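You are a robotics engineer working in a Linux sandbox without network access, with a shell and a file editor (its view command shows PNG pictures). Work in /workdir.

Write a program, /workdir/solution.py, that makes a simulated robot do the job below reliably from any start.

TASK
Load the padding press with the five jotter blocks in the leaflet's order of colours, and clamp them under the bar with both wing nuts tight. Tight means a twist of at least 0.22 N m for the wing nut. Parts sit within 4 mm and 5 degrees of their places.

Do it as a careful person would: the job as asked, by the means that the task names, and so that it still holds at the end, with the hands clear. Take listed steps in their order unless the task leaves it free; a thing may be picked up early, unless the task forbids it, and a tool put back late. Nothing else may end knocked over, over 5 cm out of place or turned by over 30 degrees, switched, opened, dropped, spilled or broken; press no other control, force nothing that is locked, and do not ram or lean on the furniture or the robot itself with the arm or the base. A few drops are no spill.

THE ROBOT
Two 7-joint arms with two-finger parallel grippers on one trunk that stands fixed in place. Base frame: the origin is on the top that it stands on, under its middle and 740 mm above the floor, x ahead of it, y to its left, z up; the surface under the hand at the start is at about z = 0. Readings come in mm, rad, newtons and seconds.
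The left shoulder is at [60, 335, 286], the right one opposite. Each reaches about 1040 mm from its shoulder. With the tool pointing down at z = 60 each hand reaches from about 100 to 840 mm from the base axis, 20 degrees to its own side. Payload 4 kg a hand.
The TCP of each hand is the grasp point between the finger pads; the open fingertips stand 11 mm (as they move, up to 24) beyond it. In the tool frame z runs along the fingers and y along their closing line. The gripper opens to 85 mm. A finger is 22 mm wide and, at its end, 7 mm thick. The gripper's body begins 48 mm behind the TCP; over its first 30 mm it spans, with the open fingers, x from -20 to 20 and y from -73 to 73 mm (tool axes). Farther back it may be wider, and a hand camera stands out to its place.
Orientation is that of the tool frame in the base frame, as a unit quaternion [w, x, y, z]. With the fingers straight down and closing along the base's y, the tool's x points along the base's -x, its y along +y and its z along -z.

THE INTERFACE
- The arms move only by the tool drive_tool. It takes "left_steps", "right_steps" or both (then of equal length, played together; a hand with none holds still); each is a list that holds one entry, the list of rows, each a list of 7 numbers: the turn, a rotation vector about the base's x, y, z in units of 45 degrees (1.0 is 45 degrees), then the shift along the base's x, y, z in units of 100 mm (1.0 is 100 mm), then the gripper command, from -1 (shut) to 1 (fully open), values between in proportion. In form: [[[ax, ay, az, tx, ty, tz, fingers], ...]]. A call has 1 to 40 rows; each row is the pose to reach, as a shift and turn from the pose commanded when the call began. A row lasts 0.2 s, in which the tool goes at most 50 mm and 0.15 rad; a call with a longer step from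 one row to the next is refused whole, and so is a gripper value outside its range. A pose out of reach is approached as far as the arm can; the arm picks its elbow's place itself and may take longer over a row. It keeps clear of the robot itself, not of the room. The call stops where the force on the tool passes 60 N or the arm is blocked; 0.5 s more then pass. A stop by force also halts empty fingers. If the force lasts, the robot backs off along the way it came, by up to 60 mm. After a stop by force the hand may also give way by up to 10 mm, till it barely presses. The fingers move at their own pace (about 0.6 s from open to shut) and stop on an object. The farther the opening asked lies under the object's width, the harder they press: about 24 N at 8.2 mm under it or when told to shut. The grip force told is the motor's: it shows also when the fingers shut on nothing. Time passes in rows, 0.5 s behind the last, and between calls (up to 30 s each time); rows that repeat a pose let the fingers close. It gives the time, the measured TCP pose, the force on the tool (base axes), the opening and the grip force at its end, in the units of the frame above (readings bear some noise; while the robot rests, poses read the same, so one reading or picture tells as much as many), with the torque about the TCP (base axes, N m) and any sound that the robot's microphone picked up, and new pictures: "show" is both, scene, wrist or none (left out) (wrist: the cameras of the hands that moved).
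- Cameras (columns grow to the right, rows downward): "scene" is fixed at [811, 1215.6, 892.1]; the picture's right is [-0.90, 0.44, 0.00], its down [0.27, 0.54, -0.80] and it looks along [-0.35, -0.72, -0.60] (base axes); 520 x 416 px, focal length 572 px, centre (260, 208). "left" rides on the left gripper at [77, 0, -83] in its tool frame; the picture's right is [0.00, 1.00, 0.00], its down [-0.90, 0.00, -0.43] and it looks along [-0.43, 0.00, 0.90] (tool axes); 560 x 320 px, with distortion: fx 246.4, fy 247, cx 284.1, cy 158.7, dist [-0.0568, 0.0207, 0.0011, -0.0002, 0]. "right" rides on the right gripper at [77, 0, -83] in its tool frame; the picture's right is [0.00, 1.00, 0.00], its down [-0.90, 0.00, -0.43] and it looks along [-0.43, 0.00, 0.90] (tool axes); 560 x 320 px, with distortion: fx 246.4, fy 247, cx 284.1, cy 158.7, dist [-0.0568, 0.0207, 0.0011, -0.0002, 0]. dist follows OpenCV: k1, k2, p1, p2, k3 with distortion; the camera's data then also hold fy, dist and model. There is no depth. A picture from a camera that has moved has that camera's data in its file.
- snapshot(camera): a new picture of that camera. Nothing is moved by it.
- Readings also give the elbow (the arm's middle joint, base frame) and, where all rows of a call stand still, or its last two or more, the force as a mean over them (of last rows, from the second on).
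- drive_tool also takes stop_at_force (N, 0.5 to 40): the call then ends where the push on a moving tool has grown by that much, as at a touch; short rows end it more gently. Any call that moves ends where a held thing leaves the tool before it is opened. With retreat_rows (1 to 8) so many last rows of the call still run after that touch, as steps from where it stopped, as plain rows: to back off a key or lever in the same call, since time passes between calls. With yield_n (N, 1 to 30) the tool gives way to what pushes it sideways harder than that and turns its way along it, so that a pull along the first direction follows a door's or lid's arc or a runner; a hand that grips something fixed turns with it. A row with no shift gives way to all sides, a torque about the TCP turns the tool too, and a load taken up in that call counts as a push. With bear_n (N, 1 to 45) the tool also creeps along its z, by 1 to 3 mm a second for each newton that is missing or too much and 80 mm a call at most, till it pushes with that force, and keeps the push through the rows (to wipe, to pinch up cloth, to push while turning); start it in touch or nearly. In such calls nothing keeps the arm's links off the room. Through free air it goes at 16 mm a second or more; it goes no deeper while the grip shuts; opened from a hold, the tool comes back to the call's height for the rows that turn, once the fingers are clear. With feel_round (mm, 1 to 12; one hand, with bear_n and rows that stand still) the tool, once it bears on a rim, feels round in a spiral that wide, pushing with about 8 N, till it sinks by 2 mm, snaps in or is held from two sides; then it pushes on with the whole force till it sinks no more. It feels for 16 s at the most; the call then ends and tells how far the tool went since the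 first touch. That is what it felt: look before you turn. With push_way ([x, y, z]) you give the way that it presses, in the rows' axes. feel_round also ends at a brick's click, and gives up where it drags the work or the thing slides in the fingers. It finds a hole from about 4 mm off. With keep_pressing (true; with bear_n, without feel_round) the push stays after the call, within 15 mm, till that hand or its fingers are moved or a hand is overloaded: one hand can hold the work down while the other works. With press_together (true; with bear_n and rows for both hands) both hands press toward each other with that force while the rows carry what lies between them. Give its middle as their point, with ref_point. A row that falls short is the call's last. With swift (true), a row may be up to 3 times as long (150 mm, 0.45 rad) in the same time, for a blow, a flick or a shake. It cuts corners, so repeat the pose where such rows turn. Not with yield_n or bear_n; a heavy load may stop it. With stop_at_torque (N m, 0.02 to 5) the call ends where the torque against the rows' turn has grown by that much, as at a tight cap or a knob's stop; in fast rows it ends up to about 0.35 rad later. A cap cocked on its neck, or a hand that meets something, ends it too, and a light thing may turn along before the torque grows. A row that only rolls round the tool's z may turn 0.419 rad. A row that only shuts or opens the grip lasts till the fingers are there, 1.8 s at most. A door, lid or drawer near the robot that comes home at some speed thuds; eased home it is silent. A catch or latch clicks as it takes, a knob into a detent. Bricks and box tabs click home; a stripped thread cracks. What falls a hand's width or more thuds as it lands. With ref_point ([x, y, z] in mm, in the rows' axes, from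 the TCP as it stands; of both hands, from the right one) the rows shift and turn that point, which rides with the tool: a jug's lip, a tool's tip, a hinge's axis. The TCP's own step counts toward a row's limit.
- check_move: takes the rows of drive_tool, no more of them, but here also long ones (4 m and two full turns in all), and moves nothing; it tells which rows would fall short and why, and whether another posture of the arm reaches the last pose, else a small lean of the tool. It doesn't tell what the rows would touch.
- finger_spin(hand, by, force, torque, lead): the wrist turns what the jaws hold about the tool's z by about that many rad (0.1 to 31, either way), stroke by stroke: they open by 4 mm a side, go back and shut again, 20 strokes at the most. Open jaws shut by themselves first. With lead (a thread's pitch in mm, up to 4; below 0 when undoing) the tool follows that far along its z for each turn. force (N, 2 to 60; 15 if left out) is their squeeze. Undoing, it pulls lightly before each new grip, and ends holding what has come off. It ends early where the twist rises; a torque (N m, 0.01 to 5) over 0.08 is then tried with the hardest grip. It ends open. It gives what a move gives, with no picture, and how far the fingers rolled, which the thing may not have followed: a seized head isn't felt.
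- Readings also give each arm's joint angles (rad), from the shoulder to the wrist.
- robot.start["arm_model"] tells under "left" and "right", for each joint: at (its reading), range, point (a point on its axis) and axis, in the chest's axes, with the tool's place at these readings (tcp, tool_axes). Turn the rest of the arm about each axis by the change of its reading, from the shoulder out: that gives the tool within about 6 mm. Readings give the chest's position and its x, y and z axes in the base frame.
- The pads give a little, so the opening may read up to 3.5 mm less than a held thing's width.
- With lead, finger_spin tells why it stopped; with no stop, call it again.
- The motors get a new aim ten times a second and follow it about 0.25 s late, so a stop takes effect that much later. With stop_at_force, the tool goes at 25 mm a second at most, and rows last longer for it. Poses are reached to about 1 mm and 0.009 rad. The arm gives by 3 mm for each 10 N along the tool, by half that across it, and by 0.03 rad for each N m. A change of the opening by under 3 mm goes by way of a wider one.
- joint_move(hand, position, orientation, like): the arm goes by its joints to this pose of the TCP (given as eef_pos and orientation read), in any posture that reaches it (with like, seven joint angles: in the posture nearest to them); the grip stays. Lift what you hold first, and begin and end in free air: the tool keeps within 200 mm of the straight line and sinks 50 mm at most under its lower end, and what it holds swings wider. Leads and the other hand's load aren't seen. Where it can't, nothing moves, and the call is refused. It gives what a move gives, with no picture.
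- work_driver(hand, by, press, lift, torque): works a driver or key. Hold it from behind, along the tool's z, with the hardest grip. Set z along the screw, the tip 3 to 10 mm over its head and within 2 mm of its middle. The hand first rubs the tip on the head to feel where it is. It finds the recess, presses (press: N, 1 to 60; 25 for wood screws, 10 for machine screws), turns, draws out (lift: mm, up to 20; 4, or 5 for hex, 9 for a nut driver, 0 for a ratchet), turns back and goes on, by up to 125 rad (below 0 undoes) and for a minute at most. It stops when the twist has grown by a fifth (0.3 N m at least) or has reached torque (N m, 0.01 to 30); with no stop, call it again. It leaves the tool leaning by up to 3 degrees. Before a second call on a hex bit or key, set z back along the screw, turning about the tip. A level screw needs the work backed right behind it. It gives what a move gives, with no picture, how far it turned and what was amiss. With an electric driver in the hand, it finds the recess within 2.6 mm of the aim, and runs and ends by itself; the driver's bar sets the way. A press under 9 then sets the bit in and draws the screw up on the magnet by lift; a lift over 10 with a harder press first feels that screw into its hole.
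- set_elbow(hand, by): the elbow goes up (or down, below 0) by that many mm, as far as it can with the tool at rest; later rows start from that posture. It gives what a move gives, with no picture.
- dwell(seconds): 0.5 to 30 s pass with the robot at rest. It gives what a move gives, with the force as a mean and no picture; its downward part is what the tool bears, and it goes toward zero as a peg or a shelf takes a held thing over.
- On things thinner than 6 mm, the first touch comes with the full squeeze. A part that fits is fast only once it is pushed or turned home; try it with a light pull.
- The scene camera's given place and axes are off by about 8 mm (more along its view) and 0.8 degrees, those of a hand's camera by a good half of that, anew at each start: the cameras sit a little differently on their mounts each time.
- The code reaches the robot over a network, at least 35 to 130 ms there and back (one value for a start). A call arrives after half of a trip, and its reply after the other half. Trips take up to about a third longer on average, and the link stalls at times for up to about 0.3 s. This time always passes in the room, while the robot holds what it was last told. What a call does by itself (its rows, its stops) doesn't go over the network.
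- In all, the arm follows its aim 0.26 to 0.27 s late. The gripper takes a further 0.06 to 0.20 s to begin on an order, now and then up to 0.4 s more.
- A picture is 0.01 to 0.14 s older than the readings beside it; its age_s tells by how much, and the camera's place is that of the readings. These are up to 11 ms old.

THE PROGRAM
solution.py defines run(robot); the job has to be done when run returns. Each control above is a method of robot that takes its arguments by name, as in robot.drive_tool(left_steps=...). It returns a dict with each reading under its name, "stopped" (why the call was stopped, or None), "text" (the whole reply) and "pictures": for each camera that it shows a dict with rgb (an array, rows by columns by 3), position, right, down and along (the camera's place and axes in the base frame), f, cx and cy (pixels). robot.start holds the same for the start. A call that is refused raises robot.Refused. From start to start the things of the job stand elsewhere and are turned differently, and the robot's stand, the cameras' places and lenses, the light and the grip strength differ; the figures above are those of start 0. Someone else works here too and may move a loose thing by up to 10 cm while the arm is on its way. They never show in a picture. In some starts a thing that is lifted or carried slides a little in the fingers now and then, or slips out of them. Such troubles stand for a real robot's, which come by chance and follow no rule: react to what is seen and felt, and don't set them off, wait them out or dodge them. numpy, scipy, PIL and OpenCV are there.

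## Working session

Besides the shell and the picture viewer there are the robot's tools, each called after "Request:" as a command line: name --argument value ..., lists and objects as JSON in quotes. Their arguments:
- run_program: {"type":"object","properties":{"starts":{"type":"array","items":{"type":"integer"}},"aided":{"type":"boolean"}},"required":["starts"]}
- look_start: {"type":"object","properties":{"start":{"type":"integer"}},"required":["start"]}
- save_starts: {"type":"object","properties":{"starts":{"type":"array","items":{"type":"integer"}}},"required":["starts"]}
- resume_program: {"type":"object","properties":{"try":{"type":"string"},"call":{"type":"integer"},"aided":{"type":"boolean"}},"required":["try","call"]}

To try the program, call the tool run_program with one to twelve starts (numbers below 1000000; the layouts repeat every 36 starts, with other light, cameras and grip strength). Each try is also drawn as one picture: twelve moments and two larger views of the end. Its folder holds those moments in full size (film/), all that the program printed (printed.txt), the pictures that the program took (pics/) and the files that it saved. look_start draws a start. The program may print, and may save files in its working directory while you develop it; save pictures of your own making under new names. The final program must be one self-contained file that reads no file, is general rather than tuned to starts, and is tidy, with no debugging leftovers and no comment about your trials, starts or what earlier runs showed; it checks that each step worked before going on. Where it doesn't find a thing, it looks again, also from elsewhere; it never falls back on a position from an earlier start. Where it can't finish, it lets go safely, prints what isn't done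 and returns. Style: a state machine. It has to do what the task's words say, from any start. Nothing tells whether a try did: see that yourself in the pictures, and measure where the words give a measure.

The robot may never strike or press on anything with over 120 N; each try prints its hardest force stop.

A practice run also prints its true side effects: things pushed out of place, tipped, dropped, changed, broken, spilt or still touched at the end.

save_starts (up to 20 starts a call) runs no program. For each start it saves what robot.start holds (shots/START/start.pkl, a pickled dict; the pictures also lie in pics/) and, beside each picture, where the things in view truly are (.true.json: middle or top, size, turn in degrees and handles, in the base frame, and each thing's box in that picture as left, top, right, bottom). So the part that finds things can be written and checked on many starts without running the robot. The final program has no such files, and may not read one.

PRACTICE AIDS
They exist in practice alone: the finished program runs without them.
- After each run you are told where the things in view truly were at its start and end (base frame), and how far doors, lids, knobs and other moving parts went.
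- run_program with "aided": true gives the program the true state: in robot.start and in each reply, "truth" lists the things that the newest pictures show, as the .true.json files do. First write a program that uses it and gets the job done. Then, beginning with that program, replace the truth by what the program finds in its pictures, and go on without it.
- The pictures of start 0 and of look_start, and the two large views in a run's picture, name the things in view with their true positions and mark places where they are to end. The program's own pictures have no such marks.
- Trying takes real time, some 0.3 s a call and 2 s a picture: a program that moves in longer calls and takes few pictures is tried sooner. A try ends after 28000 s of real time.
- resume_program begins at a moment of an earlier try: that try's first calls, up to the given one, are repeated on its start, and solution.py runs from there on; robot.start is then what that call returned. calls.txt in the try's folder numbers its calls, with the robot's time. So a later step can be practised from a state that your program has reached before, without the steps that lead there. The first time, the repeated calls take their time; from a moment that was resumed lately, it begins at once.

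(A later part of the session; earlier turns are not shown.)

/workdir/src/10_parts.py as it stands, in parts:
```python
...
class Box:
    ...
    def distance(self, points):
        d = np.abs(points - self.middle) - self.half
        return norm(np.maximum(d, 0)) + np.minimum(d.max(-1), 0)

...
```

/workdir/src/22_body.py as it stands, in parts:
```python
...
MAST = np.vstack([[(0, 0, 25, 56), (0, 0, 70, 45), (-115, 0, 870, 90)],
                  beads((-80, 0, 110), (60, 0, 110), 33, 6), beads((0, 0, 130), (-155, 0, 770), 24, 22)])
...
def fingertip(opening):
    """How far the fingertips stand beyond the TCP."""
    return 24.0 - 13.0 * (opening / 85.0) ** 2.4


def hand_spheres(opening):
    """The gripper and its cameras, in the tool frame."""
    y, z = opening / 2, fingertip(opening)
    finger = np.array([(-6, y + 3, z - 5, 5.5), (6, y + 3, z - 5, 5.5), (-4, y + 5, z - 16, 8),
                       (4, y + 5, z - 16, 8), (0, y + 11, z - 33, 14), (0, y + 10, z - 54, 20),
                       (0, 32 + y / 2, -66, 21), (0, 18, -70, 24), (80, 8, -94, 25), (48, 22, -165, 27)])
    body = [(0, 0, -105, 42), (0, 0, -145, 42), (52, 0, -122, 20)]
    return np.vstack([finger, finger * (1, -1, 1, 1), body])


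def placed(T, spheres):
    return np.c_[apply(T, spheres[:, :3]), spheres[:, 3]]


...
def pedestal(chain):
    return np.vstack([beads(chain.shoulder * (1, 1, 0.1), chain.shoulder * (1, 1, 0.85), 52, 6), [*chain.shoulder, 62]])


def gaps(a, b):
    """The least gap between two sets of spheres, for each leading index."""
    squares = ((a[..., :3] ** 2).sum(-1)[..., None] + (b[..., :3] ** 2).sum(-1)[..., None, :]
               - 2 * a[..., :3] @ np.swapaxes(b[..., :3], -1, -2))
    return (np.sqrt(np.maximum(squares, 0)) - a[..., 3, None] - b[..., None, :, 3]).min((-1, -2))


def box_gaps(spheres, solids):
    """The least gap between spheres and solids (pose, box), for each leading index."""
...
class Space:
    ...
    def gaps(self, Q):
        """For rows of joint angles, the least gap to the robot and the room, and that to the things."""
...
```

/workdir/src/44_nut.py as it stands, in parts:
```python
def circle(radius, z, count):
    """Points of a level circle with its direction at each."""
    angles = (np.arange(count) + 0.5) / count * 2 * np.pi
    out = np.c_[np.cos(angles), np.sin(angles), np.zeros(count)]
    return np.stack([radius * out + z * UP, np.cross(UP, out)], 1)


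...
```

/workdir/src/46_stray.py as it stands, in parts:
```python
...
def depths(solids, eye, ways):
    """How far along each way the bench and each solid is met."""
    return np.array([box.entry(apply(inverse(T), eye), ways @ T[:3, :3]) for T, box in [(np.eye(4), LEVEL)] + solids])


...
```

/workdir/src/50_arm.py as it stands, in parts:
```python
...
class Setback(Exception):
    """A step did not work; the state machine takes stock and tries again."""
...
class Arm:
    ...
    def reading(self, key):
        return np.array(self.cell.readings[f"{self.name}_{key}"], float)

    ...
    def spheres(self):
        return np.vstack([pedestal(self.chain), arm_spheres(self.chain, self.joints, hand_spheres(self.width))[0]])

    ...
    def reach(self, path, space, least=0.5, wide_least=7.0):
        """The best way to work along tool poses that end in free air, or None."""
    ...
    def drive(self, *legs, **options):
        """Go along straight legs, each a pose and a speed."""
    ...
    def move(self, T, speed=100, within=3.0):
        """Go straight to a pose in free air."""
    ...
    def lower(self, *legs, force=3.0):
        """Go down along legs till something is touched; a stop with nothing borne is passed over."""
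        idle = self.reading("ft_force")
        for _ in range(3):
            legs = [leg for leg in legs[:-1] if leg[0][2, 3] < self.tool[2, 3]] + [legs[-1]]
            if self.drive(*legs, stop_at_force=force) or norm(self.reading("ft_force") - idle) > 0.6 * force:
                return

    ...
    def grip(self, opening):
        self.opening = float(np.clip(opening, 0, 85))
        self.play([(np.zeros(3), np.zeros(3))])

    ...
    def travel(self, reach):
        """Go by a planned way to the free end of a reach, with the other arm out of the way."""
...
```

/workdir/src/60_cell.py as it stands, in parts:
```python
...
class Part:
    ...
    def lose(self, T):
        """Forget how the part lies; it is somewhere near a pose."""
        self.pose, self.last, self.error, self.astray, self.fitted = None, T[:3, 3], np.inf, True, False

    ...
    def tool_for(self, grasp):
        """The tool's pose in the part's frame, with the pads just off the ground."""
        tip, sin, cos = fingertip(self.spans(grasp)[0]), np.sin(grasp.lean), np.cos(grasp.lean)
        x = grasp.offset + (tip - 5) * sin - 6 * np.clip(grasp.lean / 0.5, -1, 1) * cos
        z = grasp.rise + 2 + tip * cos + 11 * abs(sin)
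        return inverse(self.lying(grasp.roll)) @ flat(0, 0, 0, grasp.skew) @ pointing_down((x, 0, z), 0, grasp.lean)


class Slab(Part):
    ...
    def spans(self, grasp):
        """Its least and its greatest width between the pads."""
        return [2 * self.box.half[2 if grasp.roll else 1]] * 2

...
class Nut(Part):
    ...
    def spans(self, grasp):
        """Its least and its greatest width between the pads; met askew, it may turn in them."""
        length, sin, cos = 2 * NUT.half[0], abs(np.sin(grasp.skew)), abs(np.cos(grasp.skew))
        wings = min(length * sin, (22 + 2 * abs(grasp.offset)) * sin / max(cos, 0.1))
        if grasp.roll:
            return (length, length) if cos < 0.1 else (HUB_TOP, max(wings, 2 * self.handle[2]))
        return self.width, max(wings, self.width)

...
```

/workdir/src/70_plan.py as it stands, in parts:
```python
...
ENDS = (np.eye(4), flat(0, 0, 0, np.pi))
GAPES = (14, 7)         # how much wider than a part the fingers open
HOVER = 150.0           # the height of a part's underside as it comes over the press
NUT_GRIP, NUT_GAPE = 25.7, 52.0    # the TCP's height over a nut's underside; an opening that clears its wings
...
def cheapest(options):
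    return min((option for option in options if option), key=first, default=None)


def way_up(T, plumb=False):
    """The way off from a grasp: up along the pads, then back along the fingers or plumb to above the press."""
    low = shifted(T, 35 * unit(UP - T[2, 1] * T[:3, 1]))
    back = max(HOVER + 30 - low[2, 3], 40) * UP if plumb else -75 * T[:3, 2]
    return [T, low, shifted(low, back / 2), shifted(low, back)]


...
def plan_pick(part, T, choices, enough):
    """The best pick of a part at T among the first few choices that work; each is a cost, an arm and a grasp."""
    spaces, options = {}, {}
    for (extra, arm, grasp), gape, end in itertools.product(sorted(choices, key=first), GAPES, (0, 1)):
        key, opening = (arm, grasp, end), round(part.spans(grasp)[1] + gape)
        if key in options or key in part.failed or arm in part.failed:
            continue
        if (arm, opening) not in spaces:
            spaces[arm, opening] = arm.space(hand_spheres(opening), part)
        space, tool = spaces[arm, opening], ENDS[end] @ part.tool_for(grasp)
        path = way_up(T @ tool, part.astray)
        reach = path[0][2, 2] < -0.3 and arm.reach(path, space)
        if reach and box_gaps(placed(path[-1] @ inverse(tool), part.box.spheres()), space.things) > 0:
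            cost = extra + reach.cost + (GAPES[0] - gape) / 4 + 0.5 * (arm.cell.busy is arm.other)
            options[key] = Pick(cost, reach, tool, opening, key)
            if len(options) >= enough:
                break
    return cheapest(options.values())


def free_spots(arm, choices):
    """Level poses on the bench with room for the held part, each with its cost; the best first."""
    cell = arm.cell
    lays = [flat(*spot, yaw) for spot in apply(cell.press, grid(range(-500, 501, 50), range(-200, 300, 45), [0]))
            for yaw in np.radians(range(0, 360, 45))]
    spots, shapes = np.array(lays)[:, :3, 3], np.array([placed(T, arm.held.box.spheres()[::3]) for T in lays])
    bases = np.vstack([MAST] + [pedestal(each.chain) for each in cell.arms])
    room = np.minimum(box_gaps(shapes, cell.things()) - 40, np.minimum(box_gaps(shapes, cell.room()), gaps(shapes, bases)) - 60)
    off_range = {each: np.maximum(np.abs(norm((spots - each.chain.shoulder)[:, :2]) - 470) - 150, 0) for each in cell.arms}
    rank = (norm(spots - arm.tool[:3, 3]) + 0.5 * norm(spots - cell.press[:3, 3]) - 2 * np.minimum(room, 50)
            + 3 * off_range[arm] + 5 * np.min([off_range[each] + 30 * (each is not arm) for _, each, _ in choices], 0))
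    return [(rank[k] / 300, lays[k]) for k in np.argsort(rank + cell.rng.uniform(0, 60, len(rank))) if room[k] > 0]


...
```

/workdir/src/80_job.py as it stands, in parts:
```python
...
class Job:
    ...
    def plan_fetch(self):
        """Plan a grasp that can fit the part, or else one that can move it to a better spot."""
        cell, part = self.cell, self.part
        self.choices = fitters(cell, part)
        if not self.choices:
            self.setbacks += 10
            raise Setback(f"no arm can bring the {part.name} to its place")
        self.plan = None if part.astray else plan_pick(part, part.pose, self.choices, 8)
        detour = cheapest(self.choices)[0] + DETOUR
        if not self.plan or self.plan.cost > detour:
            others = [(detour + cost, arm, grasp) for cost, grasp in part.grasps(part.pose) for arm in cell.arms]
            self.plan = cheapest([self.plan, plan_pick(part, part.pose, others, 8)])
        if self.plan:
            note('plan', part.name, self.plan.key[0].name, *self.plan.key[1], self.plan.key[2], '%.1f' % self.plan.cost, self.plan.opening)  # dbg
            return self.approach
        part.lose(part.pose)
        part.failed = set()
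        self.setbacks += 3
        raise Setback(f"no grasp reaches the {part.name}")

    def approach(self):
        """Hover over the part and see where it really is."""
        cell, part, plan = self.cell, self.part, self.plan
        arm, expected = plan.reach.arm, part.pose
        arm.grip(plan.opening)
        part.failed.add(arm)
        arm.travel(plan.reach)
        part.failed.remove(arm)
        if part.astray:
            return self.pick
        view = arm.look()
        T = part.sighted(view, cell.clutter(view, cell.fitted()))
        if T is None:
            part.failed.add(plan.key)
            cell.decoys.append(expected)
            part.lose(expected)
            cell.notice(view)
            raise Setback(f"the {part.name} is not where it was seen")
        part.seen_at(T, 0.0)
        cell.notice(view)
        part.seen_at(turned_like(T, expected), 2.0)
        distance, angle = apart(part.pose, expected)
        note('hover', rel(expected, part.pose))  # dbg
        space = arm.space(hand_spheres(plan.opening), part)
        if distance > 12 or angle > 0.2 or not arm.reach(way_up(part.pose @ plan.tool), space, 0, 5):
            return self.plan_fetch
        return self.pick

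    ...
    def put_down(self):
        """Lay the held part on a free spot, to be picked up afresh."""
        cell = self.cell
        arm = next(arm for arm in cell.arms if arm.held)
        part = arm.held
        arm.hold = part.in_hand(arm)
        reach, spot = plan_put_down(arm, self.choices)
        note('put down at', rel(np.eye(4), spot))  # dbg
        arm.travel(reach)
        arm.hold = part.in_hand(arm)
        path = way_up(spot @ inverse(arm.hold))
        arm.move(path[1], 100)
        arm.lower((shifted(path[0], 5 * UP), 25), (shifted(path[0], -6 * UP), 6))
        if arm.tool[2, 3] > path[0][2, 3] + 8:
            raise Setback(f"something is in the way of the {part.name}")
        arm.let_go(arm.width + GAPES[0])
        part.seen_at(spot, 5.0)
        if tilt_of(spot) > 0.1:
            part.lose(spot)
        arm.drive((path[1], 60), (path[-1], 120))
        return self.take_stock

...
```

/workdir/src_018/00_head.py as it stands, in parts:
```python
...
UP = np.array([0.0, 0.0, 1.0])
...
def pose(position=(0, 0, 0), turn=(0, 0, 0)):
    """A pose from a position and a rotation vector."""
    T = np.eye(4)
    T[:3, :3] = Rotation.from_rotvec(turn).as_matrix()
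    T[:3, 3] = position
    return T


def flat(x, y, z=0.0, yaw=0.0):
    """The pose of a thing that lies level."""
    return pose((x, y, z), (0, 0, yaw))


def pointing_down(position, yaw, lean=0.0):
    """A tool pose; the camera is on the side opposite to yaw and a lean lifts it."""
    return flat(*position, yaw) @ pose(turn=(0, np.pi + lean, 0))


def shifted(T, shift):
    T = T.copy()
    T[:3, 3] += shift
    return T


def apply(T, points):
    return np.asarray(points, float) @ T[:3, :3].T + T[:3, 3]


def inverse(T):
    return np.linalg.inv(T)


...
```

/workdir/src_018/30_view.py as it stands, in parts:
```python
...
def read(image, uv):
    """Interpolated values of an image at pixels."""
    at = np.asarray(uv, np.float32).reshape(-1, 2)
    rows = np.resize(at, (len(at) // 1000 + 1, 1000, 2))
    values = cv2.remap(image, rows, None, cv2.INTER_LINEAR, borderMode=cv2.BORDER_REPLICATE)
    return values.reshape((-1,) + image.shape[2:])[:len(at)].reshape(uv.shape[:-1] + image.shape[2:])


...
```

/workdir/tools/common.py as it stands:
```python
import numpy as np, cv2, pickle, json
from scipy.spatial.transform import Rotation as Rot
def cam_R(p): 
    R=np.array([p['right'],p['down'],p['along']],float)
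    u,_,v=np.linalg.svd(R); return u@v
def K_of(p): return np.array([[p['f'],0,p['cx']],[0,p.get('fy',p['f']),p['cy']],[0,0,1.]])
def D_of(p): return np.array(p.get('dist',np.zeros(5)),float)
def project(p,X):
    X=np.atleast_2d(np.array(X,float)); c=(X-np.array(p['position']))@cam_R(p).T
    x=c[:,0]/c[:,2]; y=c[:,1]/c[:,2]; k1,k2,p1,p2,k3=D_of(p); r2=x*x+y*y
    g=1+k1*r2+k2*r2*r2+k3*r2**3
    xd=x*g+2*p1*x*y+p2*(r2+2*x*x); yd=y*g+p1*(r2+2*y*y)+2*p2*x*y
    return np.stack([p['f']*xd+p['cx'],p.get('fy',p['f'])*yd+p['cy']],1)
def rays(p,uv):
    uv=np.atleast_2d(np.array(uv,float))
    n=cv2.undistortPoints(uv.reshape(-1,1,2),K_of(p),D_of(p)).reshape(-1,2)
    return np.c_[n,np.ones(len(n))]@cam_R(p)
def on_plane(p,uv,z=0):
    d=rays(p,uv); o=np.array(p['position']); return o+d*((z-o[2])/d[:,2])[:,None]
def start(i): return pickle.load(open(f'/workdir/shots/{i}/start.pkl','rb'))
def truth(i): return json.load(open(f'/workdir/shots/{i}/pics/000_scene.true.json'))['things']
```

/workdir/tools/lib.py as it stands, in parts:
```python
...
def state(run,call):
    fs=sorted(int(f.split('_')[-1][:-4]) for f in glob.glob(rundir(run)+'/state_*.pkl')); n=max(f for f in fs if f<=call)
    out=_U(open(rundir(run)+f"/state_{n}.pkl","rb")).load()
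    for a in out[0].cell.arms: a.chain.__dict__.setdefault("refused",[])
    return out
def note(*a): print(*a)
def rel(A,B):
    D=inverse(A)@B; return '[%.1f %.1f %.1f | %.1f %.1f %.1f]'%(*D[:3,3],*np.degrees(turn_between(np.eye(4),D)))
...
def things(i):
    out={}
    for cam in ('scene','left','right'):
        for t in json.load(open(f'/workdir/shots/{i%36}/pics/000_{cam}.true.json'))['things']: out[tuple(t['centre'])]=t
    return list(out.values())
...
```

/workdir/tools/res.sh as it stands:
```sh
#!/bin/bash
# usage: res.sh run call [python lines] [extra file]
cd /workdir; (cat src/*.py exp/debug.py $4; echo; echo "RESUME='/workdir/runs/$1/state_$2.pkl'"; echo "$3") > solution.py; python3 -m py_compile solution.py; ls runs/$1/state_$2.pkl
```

```bash
cd /workdir && export OMP_NUM_THREADS=1 OPENBLAS_NUM_THREADS=1 && sed -n '/== pick  call 474/,/SETBACK/p;/== pick  call 489/,/SETBACK/p' runs/024_start20/log.txt | cut -c1-120; cat > /tmp/t.py <<'E'
import sys,re; sys.path.insert(0,'/workdir/tools')
from lib import *
for call in (216,479,494):
    job,nm=state('024_start20',call); c=job.cell; arm=job.plan.reach.arm; T=arm.tool
    H=hand_spheres(arm.width); S=placed(T,H); print(call,nm,rel(c.press,T), 'F',T[:3,:3].T@arm.reading('ft_force'),'M',T[:3,:3].T@arm.reading('moment'))
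    rows=[]
    for P,b in c.things():
        d=b.distance(apply(inverse(P),S[:,:3]))-S[:,3]; k=d.argmin()
        loc=apply(inverse(P),S[k,:3]); q=np.clip(loc,b.low,b.high)
        rows.append((d[k],b.colour,H[k],apply(inverse(T)@P,q)))
    for r in sorted(rows,key=first)[:2]: print('   ',*r)
E
timeout 100 python3 /tmp/t.py
```

```text
== pick  call 474  t 1262 wing nut
  #475 1264.1 drive r [145.1  59.7  61. ] F [ 1.1 -0.3 -0.5] M [ 0.01  0.03 -0.02] w 46.5   
  #476 1264.9 drive r [146.2  60.7  57.9] F [ 0.2 -0.7  0.3] M [-0.02  0.    0.  ] w 46.5   
  #477 1266.8 drive r [145.   59.4  41.3] F [-0.3 -0.1  1.8] M [0.01 0.01 0.  ] w 46.5  stopped in row 6 (right hand): t
  #478 1267.8 drive r [144.9  60.1  40.6] F [-0.7 -0.9  1.9] M [-0.02 -0.19  0.  ] w 46.5  stopped in row 2 (right hand)
  #479 1268.9 drive r [145.7  60.9  40.7] F [-0.4 -0.9  2.1] M [-0.03 -0.1  -0.06] w 46.5  stopped in row 2 (right hand)
SETBACK the fingers do not get down beside the wing nut
== pick  call 489  t 1302 wing nut
  #490 1303.2 drive r [149.   58.3  61.1] F [-0.3 -0.9  0.5] M [ 0.01  0.04 -0.03] w 46.5   
  #491 1304.0 drive r [148.3  59.8  55.5] F [-1.  -0.4 -0.7] M [ 0.01 -0.02  0.  ] w 46.5   
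  #492 1306.3 drive r [149.3  59.7  32.1] F [-0.9 -0.6  1.6] M [ 0.01 -0.08 -0.01] w 46.5  stopped in row 8 (right hand)
  #493 1307.6 drive r [149.3  59.7  32.2] F [-0.6 -0.2  0.8] M [ 0.   -0.08 -0.01] w 46.5  stopped in row 3 (right hand)
  #494 1308.8 drive r [149.1  59.8  32.1] F [-0.9 -0.3  1.2] M [ 0.02 -0.09 -0.02] w 46.5  stopped in row 3 (right hand)
SETBACK the fingers do not get down beside the wing nut
216 back_off [37.1 -82.0 40.9 | 88.2 -148.6 6.8] F [ 1.13 -0.18 -1.25] M [ 0.   -0.14  0.  ]
    4.736827167550398 pink [  0.    43.48 -66.    21.  ] [-22.39  55.23 -61.24]
    7.657428785071829 brown [  0.    43.48 -66.    21.  ] [-24.88  57.21 -69.71]
479 back_off [39.2 -79.2 40.7 | 96.4 -143.7 6.6] F [ 0.32 -0.98 -2.08] M [-0.02 -0.1   0.06]
    6.180556234303886 pink [  0.    43.62 -66.    21.  ] [-24.9   53.45 -61.28]
    8.048958482748938 tan [-6.   26.25 15.94  5.5 ] [-17.07  30.34  22.6 ]
494 back_off [40.2 -75.8 32.1 | -102.9 147.6 0.4] F [ 0.73 -0.59 -1.2 ] M [-0.05 -0.08  0.02]
    0.5490863800078118 tan [-6.   26.25 15.94  5.5 ] [-11.67  28.34  16.22]
    11.808269213242149 pink [  0.    43.62 -66.    21.  ] [-30.78  54.98 -65.64]
```

```bash
cd /workdir && export OMP_NUM_THREADS=1 OPENBLAS_NUM_THREADS=1 && python3 - <<'E'
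p='src/22_body.py'; s=open(p).read()
s=s.replace('''def hand_spheres(opening):
    """The gripper and its cameras, in the tool frame."""''','''def hand_spheres(opening, berth=0.0):
    """The gripper and its cameras in the tool frame, with a berth round all but the fingers."""''')
s=s.replace('''    return np.vstack([finger, finger * (1, -1, 1, 1), body])
''','''    spheres = np.vstack([finger, finger * (1, -1, 1, 1), body])
    spheres[:, 3] += berth * (spheres[:, 2] < -60)
    return spheres
''')
open(p,'w').write(s)
p='src/70_plan.py'; s=open(p).read()
s=s.replace('''GAPES = (14, 7)         # how much wider than a part the fingers open
''','''GAPE = 14.0             # how much wider than a part the fingers open
LEEWAYS = ((0, GAPE, 6), (1.7, GAPE / 2, 6), (3, GAPE / 2, 0))    # the cost of a gape and a berth round the hand
''')
old=s[s.index("    spaces, options = {}, {}"):s.index("        path = way_up(T @ tool, part.astray)")]
s=s.replace(old,'''    space_for, options = functools.cache(lambda arm, *hand: arm.space(hand_spheres(*hand), part)), {}
    for (extra, arm, grasp), (cramped, gape, berth), end in itertools.product(sorted(choices, key=first), LEEWAYS, (0, 1)):
        key, opening = (arm, grasp, end), round(part.spans(grasp)[1] + gape)
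        if key in options or key in part.failed or arm in part.failed:
            continue
        space, tool = space_for(arm, opening, berth), ENDS[end] @ part.tool_for(grasp)
''')
s=s.replace("(GAPES[0] - gape) / 4","cramped").replace("GAPES[0]","GAPE")
open(p,'w').write(s)
p='src/80_job.py'; s=open(p).read()
s=s.replace("GAPES[0]","GAPE")
open(p,'w').write(s)
E
python3 --version; grep -n GAPES src/*.py; tools/res.sh 018_start7 85 "STOP=4; MOST_SETBACKS=12; DROPS.update(n=6, each=3, spread=(90,60), centre=(0,-30), tilt=0.3, seed=1)" exp/inject.py
```

```text
Python 3.13.15
runs/018_start7/state_85.pkl
```

Request:
resume_program --try "018_start7" --call 85 --aided true

```text
start 7: the program ran to its end; ended at 430 s after 73 calls; force stops 0; side effects: none; picture: runs/025_start7/film.png
truly, at the start (base frame, mm): jotter block middle [412.0, 177.0, 8.0], turned 55.0 degrees; jotter block middle [32.0, 110.0, 8.0], turned 136.0 degrees; jotter block middle [376.0, 342.0, 8.0], turned 155.0 degrees; jotter block middle [604.0, 264.0, 8.0], turned 146.0 degrees; jotter block middle [418.0, 533.0, 8.0], turned 95.0 degrees; pressing bar middle [130.0, -126.0, 9.0], turned 122.0 degrees; wing nut middle [221.0, 270.0, 11.0], turned -107.0 degrees; wing nut middle [-133.0, -67.0, 11.0], turned -170.0 degrees; leaflet middle [495.0, -46.0, 133.0], turned -148.0 degrees
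truly, at the end (base frame, mm): jotter block middle [229.0, 124.0, 26.0], turned 45.0 degrees; jotter block middle [109.0, 127.0, 8.0], turned 54.0 degrees; jotter block middle [376.0, 342.0, 8.0], turned 155.0 degrees; jotter block middle [604.0, 264.0, 8.0], turned 146.0 degrees; jotter block middle [418.0, 533.0, 8.0], turned 95.0 degrees; pressing bar middle [130.0, -126.0, 9.0], turned 122.0 degrees; wing nut middle [221.0, 270.0, 11.0], turned -107.0 degrees; wing nut middle [-133.0, -67.0, 11.0], turned -170.0 degrees; leaflet middle [495.0, -46.0, 133.0], turned -148.0 degrees
Setback: let go on purpose.
Setback: let go on purpose.
Setback: no grasp reaches the green block.
Setback: no grasp reaches the green block.
Setback: no grasp reaches the green block.
Not done: the green block is not in its place; the yellow block is not in its place; the orange block is not in its place; the pink block is not in its place; the bar is not in its place; the wing nut is not in its place; the wing nut is not in its place.
cpu 54 calls 158
```

```bash
cd /workdir && cat > tools/brief.sh <<'E'
#!/bin/bash
grep -v '^  #\|^known\|take_stock\|== back_off\|== plan_fetch\|== approach\|== pick\|== check_slab\|^refined\|^in hand\|^lowered' /workdir/runs/$1/log.txt | sed 's/\([0-9]\.[0-9][0-9]\)[0-9]*/\1/g; s/^TRUTH.*in press/TRUTH/' | cut -c1-${2:-130}
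E
chmod +x tools/brief.sh; tools/brief.sh 025_start7 | tail -n +9 | grep -v located | head -100
```

```text
TRUTH [-423.05 -154.71    8.  ] yaw 95.0 tilt 0
TRUTH [247.58 105.06   9.  ] yaw 122.0 tilt 0
TRUTH [ -97.6  -109.28   11.  ] yaw -107.0 tilt 0
TRUTH [ 390.96 -123.17   11.  ] yaw -170.0 tilt 0
found [245.6 120.4 33.7 | 0.0 0.0 119.0] True
plan green block right -0.3 -38.5 0 3 0 1 6.9 62
== put_down  call 101  t 246 green block
TRUTH [ -6.62  14.82 162.  ] yaw -62.0 tilt 180
put down at [-17.8 158.2 0.0 | 0.0 0.0 0.0]
TRUTH [ 134.05 -183.71  115.  ] yaw 180.0 tilt 180
== check_stack  call 111  t 268 green block
TRUTH [ 149.54 -199.33    8.  ] yaw 180.0 tilt 180
RESULT blue block [0.8 -1.8 17.9 | -0.1 -0.3 179.6] 1.4 1.00 50 0.76
plan green block right 0.26 -8 0 0 0 0 1.3 69
hover [0.4 0.2 0.0 | 0.0 0.0 0.2]
== seat_slab  call 125  t 301 green block
INJECT green block [48.8 -20.8 200.3 | -4.5 -27.4 -30.4]
SETBACK let go on purpose
== search  call 129  t 316 green block
TRUTH [ 82.79 -88.05   8.  ] yaw 54.0 tilt 180
found [108.9 127.2 0.0 | 0.0 0.0 54.4] False
== check_stack  call 134  t 333 green block
RESULT blue block [0.7 -1.2 17.8 | -0.1 -0.5 179.7] 0.8 0.98 49 0.75
SETBACK no grasp reaches the green block
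== search  call 138  t 354 green block
found [108.8 127.4 0.0 | 0.0 0.0 54.4] False
== check_stack  call 144  t 378 green block
RESULT blue block [0.5 -1.5 17.9 | -0.2 -0.2 179.7] 0.9 1.00 50 0.77
SETBACK no grasp reaches the green block
== search  call 148  t 401 green block
found [109.0 127.2 0.0 | 0.0 0.0 54.4] False
== check_stack  call 154  t 420 green block
RESULT blue block [0.4 -1.2 17.9 | -0.1 -0.3 179.7] 0.7 1.00 50 0.74
SETBACK no grasp reaches the green block
```

```bash
cd /workdir && export OMP_NUM_THREADS=1 OPENBLAS_NUM_THREADS=1 && python3 - <<'E'
p='src/70_plan.py'; s=open(p).read()
s=s.replace('''def free_spots(arm, choices):''','''def room_around(cell, shapes):
    """For some sets of spheres, their gap to the things, or that to the robot's feet and the room less a berth."""
    feet = np.vstack([MAST] + [pedestal(arm.chain) for arm in cell.arms])
    return np.minimum(box_gaps(shapes, cell.things()), np.minimum(box_gaps(shapes, cell.room()), gaps(shapes, feet)) - 20)


def plan_drag(cell, slab, T):
    """A reach that sets the fingertips on a slab at T and draws it away from what hems it in, or None."""
    shape = placed(T, slab.box.spheres())
    shifts = circle(70, 0, 16)[:, 0]
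    room = sum(np.minimum(room_around(cell, shape + share * np.c_[shifts, np.zeros(16)][:, None]), 40) for share in (0.1, 0.3, 1))
    spaces, options = {arm: arm.space(hand_spheres(DRAG_GAPE, 6)) for arm in cell.arms}, []
    for k, along in itertools.product(np.argsort(-room + cell.rng.uniform(0, 8, 16))[:3], (0, -0.5, 0.5)):
        above = apply(T, slab.box.middle + (along * slab.box.half[0], 0, 0)) + 100 * UP
        top = above - UP * depths([(T, slab.box)], above, -UP[None]).min()
        for arm, lean, yaw in itertools.product(cell.arms, (0, 0.3, -0.3, 0.6), np.radians(range(0, 360, 45))):
            tool = shifted(pointing_down(top, yaw, lean), 11 * abs(np.sin(lean)) * UP) @ pose((0, 0, -fingertip(DRAG_GAPE)))
            reach = arm.reach(way_up(shifted(tool, shifts[k]), True)[::-1] + way_up(tool, True), spaces[arm])
            options.append(reach and reach._replace(cost=reach.cost + 3 * abs(lean) + abs(along) - room[k] / 20))
    return cheapest(options)


def free_spots(arm, choices):''')
s=s.replace('''    bases = np.vstack([MAST] + [pedestal(each.chain) for each in cell.arms])
    room = np.minimum(box_gaps(shapes, cell.things()) - 40, np.minimum(box_gaps(shapes, cell.room()), gaps(shapes, bases)) - 60)
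''','''    room = room_around(cell, shapes) - 40
''')
s=s.replace('''HOVER = 150.0''','''DRAG_GAPE = 20.0        # the opening with which the fingertips draw a slab along
HOVER = 150.0''')
open(p,'w').write(s)
p='src/80_job.py'; s=open(p).read()
s=s.replace('''        part.lose(part.pose)
        part.failed = set()
        self.setbacks += 3
        raise Setback(f"no grasp reaches the {part.name}")
''','''        return self.drag

    def drag(self):
        """Draw a slab that no grasp reaches into the open, with the fingertips on its top."""
        part, T = self.part, self.part.pose
        part.lose(T)
        part.failed = set()
        self.setbacks += 2
        reach = isinstance(part, Slab) and plan_drag(self.cell, part, T)
        if not reach:
            raise Setback(f"no grasp reaches the {part.name}")
        arm, (end, start) = reach.arm, reach.path[3:5]
        note('drag', arm.name, rel(self.cell.press, start), rel(self.cell.press, end))  # dbg
        arm.grip(DRAG_GAPE)
        part.pose = T
        arm.travel(reach)
        part.lose(T)
        arm.move(shifted(start, 12 * UP))
        arm.lower((shifted(start, -6 * UP), 8))
        if arm.tool[2, 3] < start[2, 3] + 6:
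            arm.drive((shifted(arm.tool, (end - start)[:3, 3]), 30), bear_n=5, push_way=[0, 0, -1])
        return self.back_off
''')
open(p,'w').write(s)
E
grep -n "def circle" -A6 src/*.py; cat > /tmp/t.py <<'E'
import sys,re; sys.path.insert(0,'/workdir/tools')
from lib import *
job,nm=state('025_start7',138); c=job.cell; part=job.part
T=flat(108.9,127.2,0,np.radians(54.4)); t=time.process_time()
r=plan_drag(c,part,T); print(time.process_time()-t, r and (r.cost,r.arm.name,rel(c.press,r.path[4]),rel(c.press,r.path[3])), rel(c.press,T))
E
timeout 100 python3 /tmp/t.py
```

```text
src/44_nut.py:3:def circle(radius, z, count):
src/44_nut.py-4-    """Points of a level circle with its direction at each."""
src/44_nut.py-5-    angles = (np.arange(count) + 0.5) / count * 2 * np.pi
src/44_nut.py-6-    out = np.c_[np.cos(angles), np.sin(angles), np.zeros(count)]
src/44_nut.py-7-    return np.stack([radius * out + z * UP, np.cross(UP, out)], 1)
src/44_nut.py-8-
src/44_nut.py-9-
20.589669788 (np.float64(-2.3776219711542583), 'right', '[82.7 -88.3 39.6 | 69.2 166.2 -0.0]', '[96.1 -157.0 39.6 | 69.2 166.2 -0.0]') [82.7 -88.3 0.0 | -0.0 -0.0 -170.8]
```

```bash
cd /workdir && export OMP_NUM_THREADS=1 OPENBLAS_NUM_THREADS=1 && python3 - <<'E'
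p='src/70_plan.py'; s=open(p).read()
a=s.index('def room_around'); b=s.index('def free_spots')
s=s[:a]+'''def room_around(cell, part, shapes):
    """For some places of a part's spheres, the gap to other things, with a berth round the robot and the room."""
    feet = np.vstack([MAST] + [pedestal(arm.chain) for arm in cell.arms])
    wide = np.minimum(box_gaps(shapes, cell.room()), gaps(shapes, feet))
    return np.minimum(box_gaps(shapes, cell.things(part)), wide - 20)


def plan_drag(cell, slab):
    """A reach that sets the fingertips on a slab and draws it away from what hems it in, or None."""
    shifts, spheres = circle(70, 0, 16)[:, 0], slab.box.spheres()
    room = sum(room_around(cell, slab, np.array([placed(shifted(slab.pose, share * shift), spheres) for shift in shifts]))
               .clip(max=40) for share in (0.1, 0.3, 1)) + cell.rng.uniform(0, 8, len(shifts))
    spaces = {arm: arm.space(hand_spheres(DRAG_GAPE, 6), slab) for arm in cell.arms}
    for k, lean, along in itertools.product(np.argsort(-room)[:3], (0, 0.3, -0.3, 0.6), (0, -0.5, 0.5)):
        above = apply(slab.pose, slab.box.middle + (along * slab.box.half[0], 0, 0)) + 100 * UP
        top = above + UP * (11 * abs(np.sin(lean)) - depths([(slab.pose, slab.box)], above, -UP[None]).min())
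        tools = [pointing_down(top, yaw, lean) @ pose(-fingertip(DRAG_GAPE) * UP) for yaw in np.radians(range(0, 360, 45))]
        reach = cheapest(arm.reach(way_up(shifted(tool, shifts[k]), True)[::-1] + way_up(tool, True), spaces[arm])
                         for arm in cell.arms for tool in tools)
        if reach:
            return reach
    return None


'''+s[b:]
s=s.replace("room_around(cell, shapes) - 40","room_around(cell, arm.held, shapes) - 40")
open(p,'w').write(s)
p='src/80_job.py'; s=open(p).read()
a=s.index('    def drag(self)'); b=s.index('    def approach(self)')
s=s[:a]+'''    def drag(self):
        """Draw a slab that no grasp reaches into the open, with the fingertips on its top."""
        part = self.part
        part.failed = set()
        self.setbacks += 2
        reach = isinstance(part, Slab) and plan_drag(self.cell, part)
        if not reach:
            part.lose(part.pose)
            raise Setback(f"no grasp reaches the {part.name}")
        arm, (end, start) = reach.arm, reach.path[3:5]
        note('drag', arm.name, rel(self.cell.press, start), rel(self.cell.press, end))  # dbg
        arm.grip(DRAG_GAPE)
        arm.travel(reach)
        part.lose(end)
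        arm.move(shifted(start, 12 * UP))
        arm.lower((shifted(start, -6 * UP), 8))
        if arm.tool[2, 3] < start[2, 3] + 6:
            arm.drive((shifted(arm.tool, (end - start)[:3, 3]), 30), bear_n=5, push_way=[0, 0, -1])
        return self.back_off

'''+s[b:]
open(p,'w').write(s)
E
sed -i 's/r=plan_drag(c,part,T)/part.pose=T; r=plan_drag(c,part)/' /tmp/t.py; timeout 100 python3 /tmp/t.py;  tools/res.sh 018_start7 85 "STOP=4; MOST_SETBACKS=12; DROPS.update(n=7, each=3, spread=(90,60), centre=(0,-30), tilt=0.3, seed=1)" exp/inject.py
```

```text
0.9598512699999999 (np.float64(0.14479119020601447), 'right', '[82.7 -88.3 39.6 | 69.2 166.2 -0.0]', '[96.1 -157.0 39.6 | 69.2 166.2 -0.0]') [82.7 -88.3 0.0 | -0.0 -0.0 -170.8]
runs/018_start7/state_85.pkl
```

Request:
resume_program --try "018_start7" --call 85 --aided true

```text
start 7: the program ran to its end; ended at 898 s after 301 calls; force stops 0; side effects: jotter yellow was dropped, not set down; jotter green was dropped, not set down; jotter orange was dropped, not set down; picture: runs/026_start7/film.png
truly, at the start (base frame, mm): jotter block middle [412.0, 177.0, 8.0], turned 55.0 degrees; jotter block middle [32.0, 110.0, 8.0], turned 136.0 degrees; jotter block middle [376.0, 342.0, 8.0], turned 155.0 degrees; jotter block middle [604.0, 264.0, 8.0], turned 146.0 degrees; jotter block middle [418.0, 533.0, 8.0], turned 95.0 degrees; pressing bar middle [130.0, -126.0, 9.0], turned 122.0 degrees; wing nut middle [221.0, 270.0, 11.0], turned -107.0 degrees; wing nut middle [-133.0, -67.0, 11.0], turned -170.0 degrees; leaflet middle [495.0, -46.0, 133.0], turned -148.0 degrees
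truly, at the end (base frame, mm): jotter block middle [228.0, 124.0, 26.0], turned 45.0 degrees; jotter block middle [230.0, 125.0, 42.0], turned -135.0 degrees; jotter block middle [229.0, 124.0, 58.0], turned -135.0 degrees; jotter block middle [229.0, 125.0, 74.0], turned -135.0 degrees; jotter block middle [418.0, 533.0, 8.0], turned 95.0 degrees; pressing bar middle [130.0, -126.0, 9.0], turned 122.0 degrees; wing nut middle [202.0, 258.0, 9.0], turned -153.0 degrees; wing nut middle [-133.0, -67.0, 11.0], turned -170.0 degrees; leaflet middle [497.0, -47.0, 133.0], turned -148.0 degrees
Setback: let go on purpose.
Setback: let go on purpose.
Setback: let go on purpose.
Setback: a move was refused: it found no way there; nothing moved.
Setback: let go on purpose.
Setback: the yellow block does not lie as it did a moment ago.
Setback: let go on purpose.
Setback: let go on purpose.
Setback: let go on purpose.
cpu 131 calls 386
```

```bash
cd /workdir; tools/brief.sh 026_start7 | tail -n +13 | grep -v located | head -100
```

```text
found [243.8 122.7 33.9 | 0.0 0.0 120.7] True
plan green block right -0.3 -38.5 0 3 0 1 4.0 69
== put_down  call 101  t 245 green block
TRUTH [ -7.33  12.7  161.  ] yaw -59.0 tilt 180
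put down at [-17.8 158.2 0.0 | 0.0 0.0 0.0]
TRUTH [ 134.75 -184.42  115.  ] yaw 180.0 tilt 180
== check_stack  call 111  t 266 green block
TRUTH [ 149.54 -199.33    8.  ] yaw 180.0 tilt 180
RESULT blue block [1.1 -1.7 17.9 | -0.2 -0.3 179.6] 1.6 1.00 50 0.76
plan green block right 0.26 -8 0 0 0 0 1.3 69
hover [1.2 0.1 0.0 | 0.0 0.0 -0.1]
== seat_slab  call 126  t 300 green block
INJECT green block [48.3 -20.5 200.0 | -4.7 -27.7 -30.5]
SETBACK let go on purpose
== search  call 130  t 312 green block
TRUTH [  82.67 -119.17    8.  ] yaw 5.0 tilt 180
found [87.0 148.4 0.0 | 0.0 0.0 4.8] False
== check_stack  call 135  t 330 green block
RESULT blue block [0.9 -1.4 18.2 | 0.4 1.0 179.6] 1.2 0.88 60 0.98
plan green block right 0.26 -8 0 0 0 1 0.7 69
hover [-0.0 0.1 0.0 | 0.0 0.0 0.4]
== seat_slab  call 148  t 357 green block
INJECT green block [-3.7 -58.5 166.2 | -10.7 11.9 48.6]
SETBACK let go on purpose
== search  call 151  t 364 green block
TRUTH [-25.31 -67.13  28.  ] yaw -91.0 tilt 160
found [201.7 186.9 19.9 | -22.7 0.6 90.4] True
plan green block right 0.6 0.0 0 3 0 1 3.3 69
== put_down  call 164  t 401 green block
TRUTH [-18.27 -72.82 160.  ] yaw -91.0 tilt 159
put down at [452.3 184.7 0.0 | 0.0 0.0 45.0]
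SETBACK a move was refused: it found no way there; nothing moved
== put_down  call 170  t 420 green block
TRUTH [-118.42  178.59  219.  ] yaw -141.0 tilt 172
put down at [452.3 184.7 0.0 | 0.0 0.0 45.0]
TRUTH [-157.56  114.39  106.  ] yaw -135.0 tilt 179
== check_stack  call 177  t 432 green block
RESULT blue block [0.8 -1.4 17.9 | 0.0 -0.5 179.5] 1.0 1.00 56 0.88
plan green block right 0.26 -8 0 0 0 1 0.9 69
hover [-0.4 -0.0 0.0 | 0.0 0.0 -0.2]
== seat_slab  call 191  t 458 green block
TRUTH [  0.4   -0.76 157.  ] yaw -135.0 tilt 180
TRUTH [  1.81  -0.77 112.  ] yaw -135.0 tilt 179
TRUTH [-1.02 -0.76 42.  ] yaw -135.0 tilt 180
RESULT green block [-0.8 -0.5 33.8 | -0.1 -0.1 -179.6] 0.8 1.00 75 1.00
plan yellow block left 0 0 0 0 0 0 1.6 69
hover [0.6 -0.1 0.0 | 0.0 0.0 -0.5]
== seat_slab  call 214  t 496 yellow block
INJECT yellow block [-243.9 -140.8 183.6 | 2.0 6.1 -125.3]
SETBACK let go on purpose
== search  call 216  t 502 yellow block
TRUTH [-257.36  -95.94    8.  ] yaw 99.0 tilt 0
found [342.4 373.8 0.0 | 0.0 0.0 99.1] False
== check_stack  call 221  t 515 yellow block
RESULT green block [-0.8 -1.0 33.7 | 0.5 0.5 -180.0] 0.9 1.00 60 0.91
plan yellow block left 0 0 0 0 0 0 1.3 69
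hover [0.5 -0.8 0.0 | 0.0 0.0 -0.1]
TRUTH [-279.8   -46.36    8.  ] yaw 101.0 tilt 0
SETBACK the yellow block does not lie as it did a moment ago
== search  call 234  t 544 yellow block
TRUTH [-284.01  -37.86    8.  ] yaw 101.0 tilt 0
found [403.2 351.8 0.0 | 0.0 0.0 101.3] False
== check_stack  call 239  t 553 yellow block
RESULT green block [-0.6 -1.3 33.6 | 0.3 0.4 -179.9] 0.9 1.00 60 0.88
plan yellow block left 0 0 0 0 0 1 0.9 69
hover [-0.1 -0.5 0.0 | 0.0 0.0 -0.1]
== seat_slab  call 252  t 580 yellow block
INJECT yellow block [-41.6 84.7 205.8 | -25.0 16.2 -27.8]
SETBACK let go on purpose
== search  call 255  t 593 yellow block
TRUTH [-49.99 138.02   8.  ] yaw -174.0 tilt 0
found [362.9 61.8 0.0 | -0.0 -0.0 -173.9] False
== check_stack  call 260  t 620 yellow block
RESULT green block [-0.5 -0.9 33.9 | 0.3 0.8 -180.0] 0.5 1.00 60 0.90
plan yellow block left 0 0 0 0 0 0 1.3 69
hover [-0.3 0.6 0.0 | 0.0 0.0 -0.3]
== seat_slab  call 271  t 640 yellow block
INJECT yellow block [-110.0 -71.4 168.5 | -0.3 -2.3 78.1]
SETBACK let go on purpose
== search  call 275  t 652 yellow block
TRUTH [-125.76  -76.65   20.  ] yaw -84.0 tilt 13
TRUTH [ -75.7  -114.32    9.  ] yaw -153.0 tilt 90
found [264.2 265.7 12.0 | -10.2 10.5 94.9] True
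plan yellow block right 0 19.25 0 3 0 1 3.2 69
== put_down  call 291  t 697 yellow block
TRUTH [-127.18  -76.64  159.  ] yaw -85.0 tilt 13
put down at [388.4 248.1 0.0 | 0.0 0.0 -45.0]
TRUTH [-200.33   22.63  119.  ] yaw 134.0 tilt 1
== check_stack  call 300  t 717 yellow block
TRUTH [-199.62   24.75    8.  ] yaw 135.0 tilt 0
RESULT green block [-0.7 -1.1 33.6 | 0.2 0.3 -179.6] 0.9 0.97 57 0.93
plan yellow block right 0 0 0 0 0 1 0.5 69
hover [0.1 -0.9 0.0 | 0.0 0.0 -0.3]
== seat_slab  call 315  t 740 yellow block
TRUTH [ -0.31  -0.05 157.  ] yaw -135.0 tilt 0
TRUTH [ -0.31  -1.47 109.  ] yaw -134.0 tilt 0
TRUTH [ 0.4  -0.76 58.  ] yaw -135.0 tilt 0
RESULT yellow block [-1.2 -0.2 50.3 | 2.0 0.1 -179.8] 1.3 0.96 75 0.94
plan orange block left 0 0 0 0 0 1 1.6 69
hover [-0.0 -26.5 0.0 | 0.0 0.0 88.1]
```

```bash
cd /workdir && tools/brief.sh 026_start7 | tail -n +13 | grep -v located | tail -n +100 | head -60; sed -n '/== put_down  call 164/,/== take_stock  call 177/p' runs/026_start7/log.txt | cut -c1-170; grep -n "F \[" runs/026_start7/log.txt | grep -i "thud\|sound\|heard" | cut -c1-250 | head
```

```text
hover [-0.0 -26.5 0.0 | 0.0 0.0 88.1]
plan orange block left 0 0 0 0 0 1 0.8 69
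hover [-0.0 -0.3 0.0 | 0.0 0.0 -0.1]
== seat_slab  call 339  t 787 orange block
INJECT orange block [57.5 21.9 198.1 | -6.2 -14.1 22.9]
SETBACK let go on purpose
== search  call 342  t 804 orange block
TRUTH [105.48 111.97  17.  ] yaw 120.0 tilt 170
found [234.2 -28.7 9.6 | 10.0 -6.8 119.6] True
plan orange block left 0 0.0 0 3 0 1 2.4 69
== put_down  call 354  t 842 orange block
TRUTH [106.9  113.38 165.  ] yaw 120.0 tilt 170
put down at [420.4 216.4 0.0 | 0.0 0.0 -45.0]
TRUTH [-200.15   72.13  119.  ] yaw -45.0 tilt 179
== check_stack  call 363  t 862 orange block
TRUTH [-199.44   71.42    8.  ] yaw -45.0 tilt 180
RESULT yellow block [0.0 -1.0 49.8 | -0.2 -0.0 179.8] 0.4 0.97 61 0.90
plan orange block left 0 0 0 0 0 1 0.6 69
hover [1.7 -0.4 0.0 | 0.0 0.0 -0.4]
== seat_slab  call 374  t 880 orange block
TRUTH [-0.31 -1.47 74.  ] yaw -135.0 tilt 180
RESULT orange block [0.1 -1.9 65.8 | 0.1 -0.1 -0.6] 1.3 0.96 76 1.00
== put_down  call 164  t 401 green block
TRUTH jotter block [191.0, 188.0, 160.0] in press [-18.27 -72.82 160.  ] yaw -91.0 tilt 159
  #165 picture 17
in hand [0.9 0.0 -1.1 | 0.0 0.0 -0.0] 1.00 38
put down at [452.3 184.7 0.0 | 0.0 0.0 45.0]
  #166 410.8 joint r [407.2 138.1 259.7] F [-0.5  0.2 -1. ] M [-0.01 -0.03 -0.02] w 54.8 off 0.05  
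  #167 413.3 joint r [341.4 -21.4 183.1] F [ 0.3  0.2 -0.5] M [ 0.    0.04 -0.03] w 54.8 off 0.03  
  #168 416.9 joint r [475.7  99.4 142.1] F [-0.3  0.3 -1.2] M [0.01 0.   0.  ] w 54.8 off 0.02  
SETBACK a move was refused: it found no way there; nothing moved
== back_off  call 169  t 417 green block
  #170 419.5 drive r [435.4  81.  238.9] F [ 0.  -0.1 -0.4] M [0.01 0.   0.  ] w 54.8   
== take_stock  call 170  t 420 green block
== put_down  call 170  t 420 green block
TRUTH jotter block [440.0, 82.0, 219.0] in press [-118.42  178.59  219.  ] yaw -141.0 tilt 172
  #171 picture 18
in hand [0.1 0.0 -0.3 | 0.0 -0.5 0.0] 1.00 37
put down at [452.3 184.7 0.0 | 0.0 0.0 45.0]
  #172 423.2 joint r [419.4 152.3 126. ] F [ 0.5 -0.7  0.4] M [0.   0.03 0.01] w 54.8 off 0.04  
TRUTH jotter block [422.0, 155.0, 106.0] in press [-157.56  114.39  106.  ] yaw -135.0 tilt 179
  #173 picture 19
in hand [0.0 0.0 0.0 | 0.0 0.0 0.0] 1.00 36
  #174 424.8 drive r [450.2 181.7  62.9] F [-0.1  0.2 -1.1] M [-0.01 -0.02  0.03] w 54.8   
  #175 428.5 drive r [449.2 181.6  28.1] F [1.1 0.3 1.1] M [0.11 0.   0.  ] w 54.8  stopped in row 16 (right hand): the force on the tool changed by as much as was asked 
  #176 429.5 drive r [449.  181.6  27.8] F [-0.7 -0.1 -0.2] M [0.01 0.04 0.02] w 69.4   
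  #177 431.5 drive r [420.3 151.7 126.7] F [-0.4  0.5  1. ] M [-0.05 -0.01 -0.03] w 69.4   
== take_stock  call 177  t 432 green block
89:  #130 312.2 drive r [197.5 108.4 217.1] F [-0.1  0.3  0.4] M [ 0.03  0.04 -0.01] w 85.4   heard: thud
255:  #216 501.9 drive l [299.2 397.2 203.5] F [0.  0.4 0.1] M [0.01 0.02 0.03] w 85.3   heard: thud
339:  #255 593.2 drive l [319.7  83.1 226.1] F [ 0.2  0.9 -0.2] M [ 0.03 -0.01  0.  ] w 85.4   heard: thud
381:  #274 648.9 drive l [256.9 253.3 188.2] F [ 0.  -0.3 -0.2] M [-0.01 -0.01 -0.01] w 85.1   heard: thud
507:  #342 803.8 drive l [208.2  69.1 219.5] F [-0.2  0.3  0.4] M [-0.01  0.    0.01] w 85.2   heard: thud
```

View /workdir/runs/026_start7/film.png

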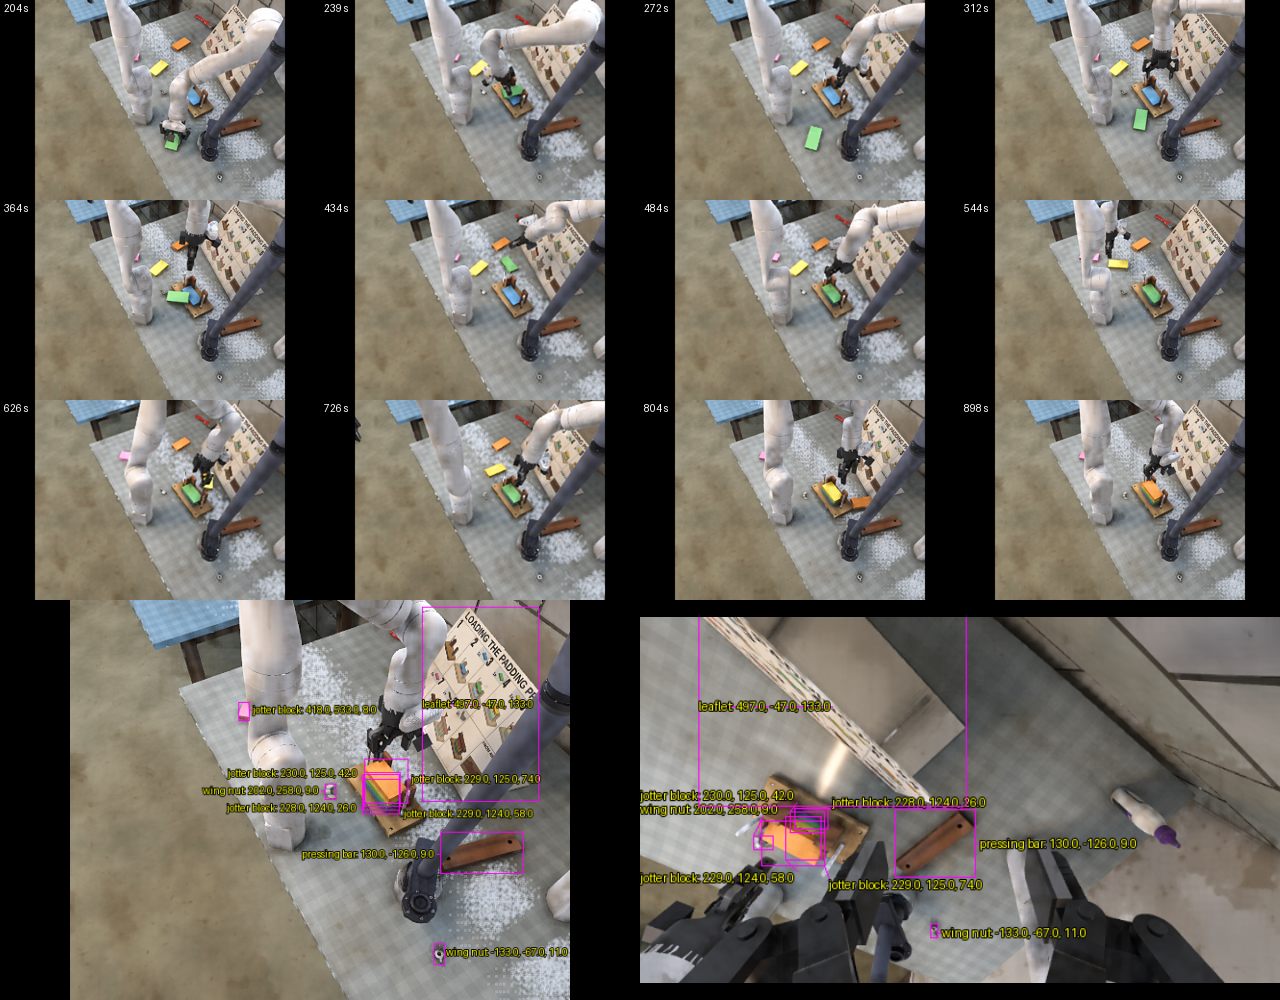

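```bash
cd /workdir && sed -n '125,131p' runs/025_start7/calls.txt | cut -c1-150; head -3 runs/025_start7/calls.txt | cut -c1-200; wc -l runs/025_start7/calls.txt; ls runs/025_start7/state_*; tools/res.sh 025_start7 129 "STOP=2; MOST_SETBACKS=12; DROPS.update(n=0)" exp/inject.py
```

```text
125 301.0 s drive_tool
126 303.1 s joint_move
127 312.7 s joint_move
128 315.1 s joint_move
129 316.4 s drive_tool
130 316.5 s snapshot
131 322.1 s joint_move
1 1.0 s drive_tool
2 1.7 s drive_tool
3 2.3 s snapshot
158 runs/025_start7/calls.txt
runs/025_start7/state_101.pkl
runs/025_start7/state_111.pkl
runs/025_start7/state_113.pkl
runs/025_start7/state_118.pkl
runs/025_start7/state_125.pkl
runs/025_start7/state_129.pkl
runs/025_start7/state_134.pkl
runs/025_start7/state_137.pkl
runs/025_start7/state_138.pkl
runs/025_start7/state_144.pkl
runs/025_start7/state_147.pkl
runs/025_start7/state_148.pkl
runs/025_start7/state_154.pkl
runs/025_start7/state_85.pkl
runs/025_start7/state_88.pkl
runs/025_start7/state_89.pkl
runs/025_start7/state_94.pkl
runs/025_start7/state_96.pkl
runs/025_start7/state_129.pkl
```

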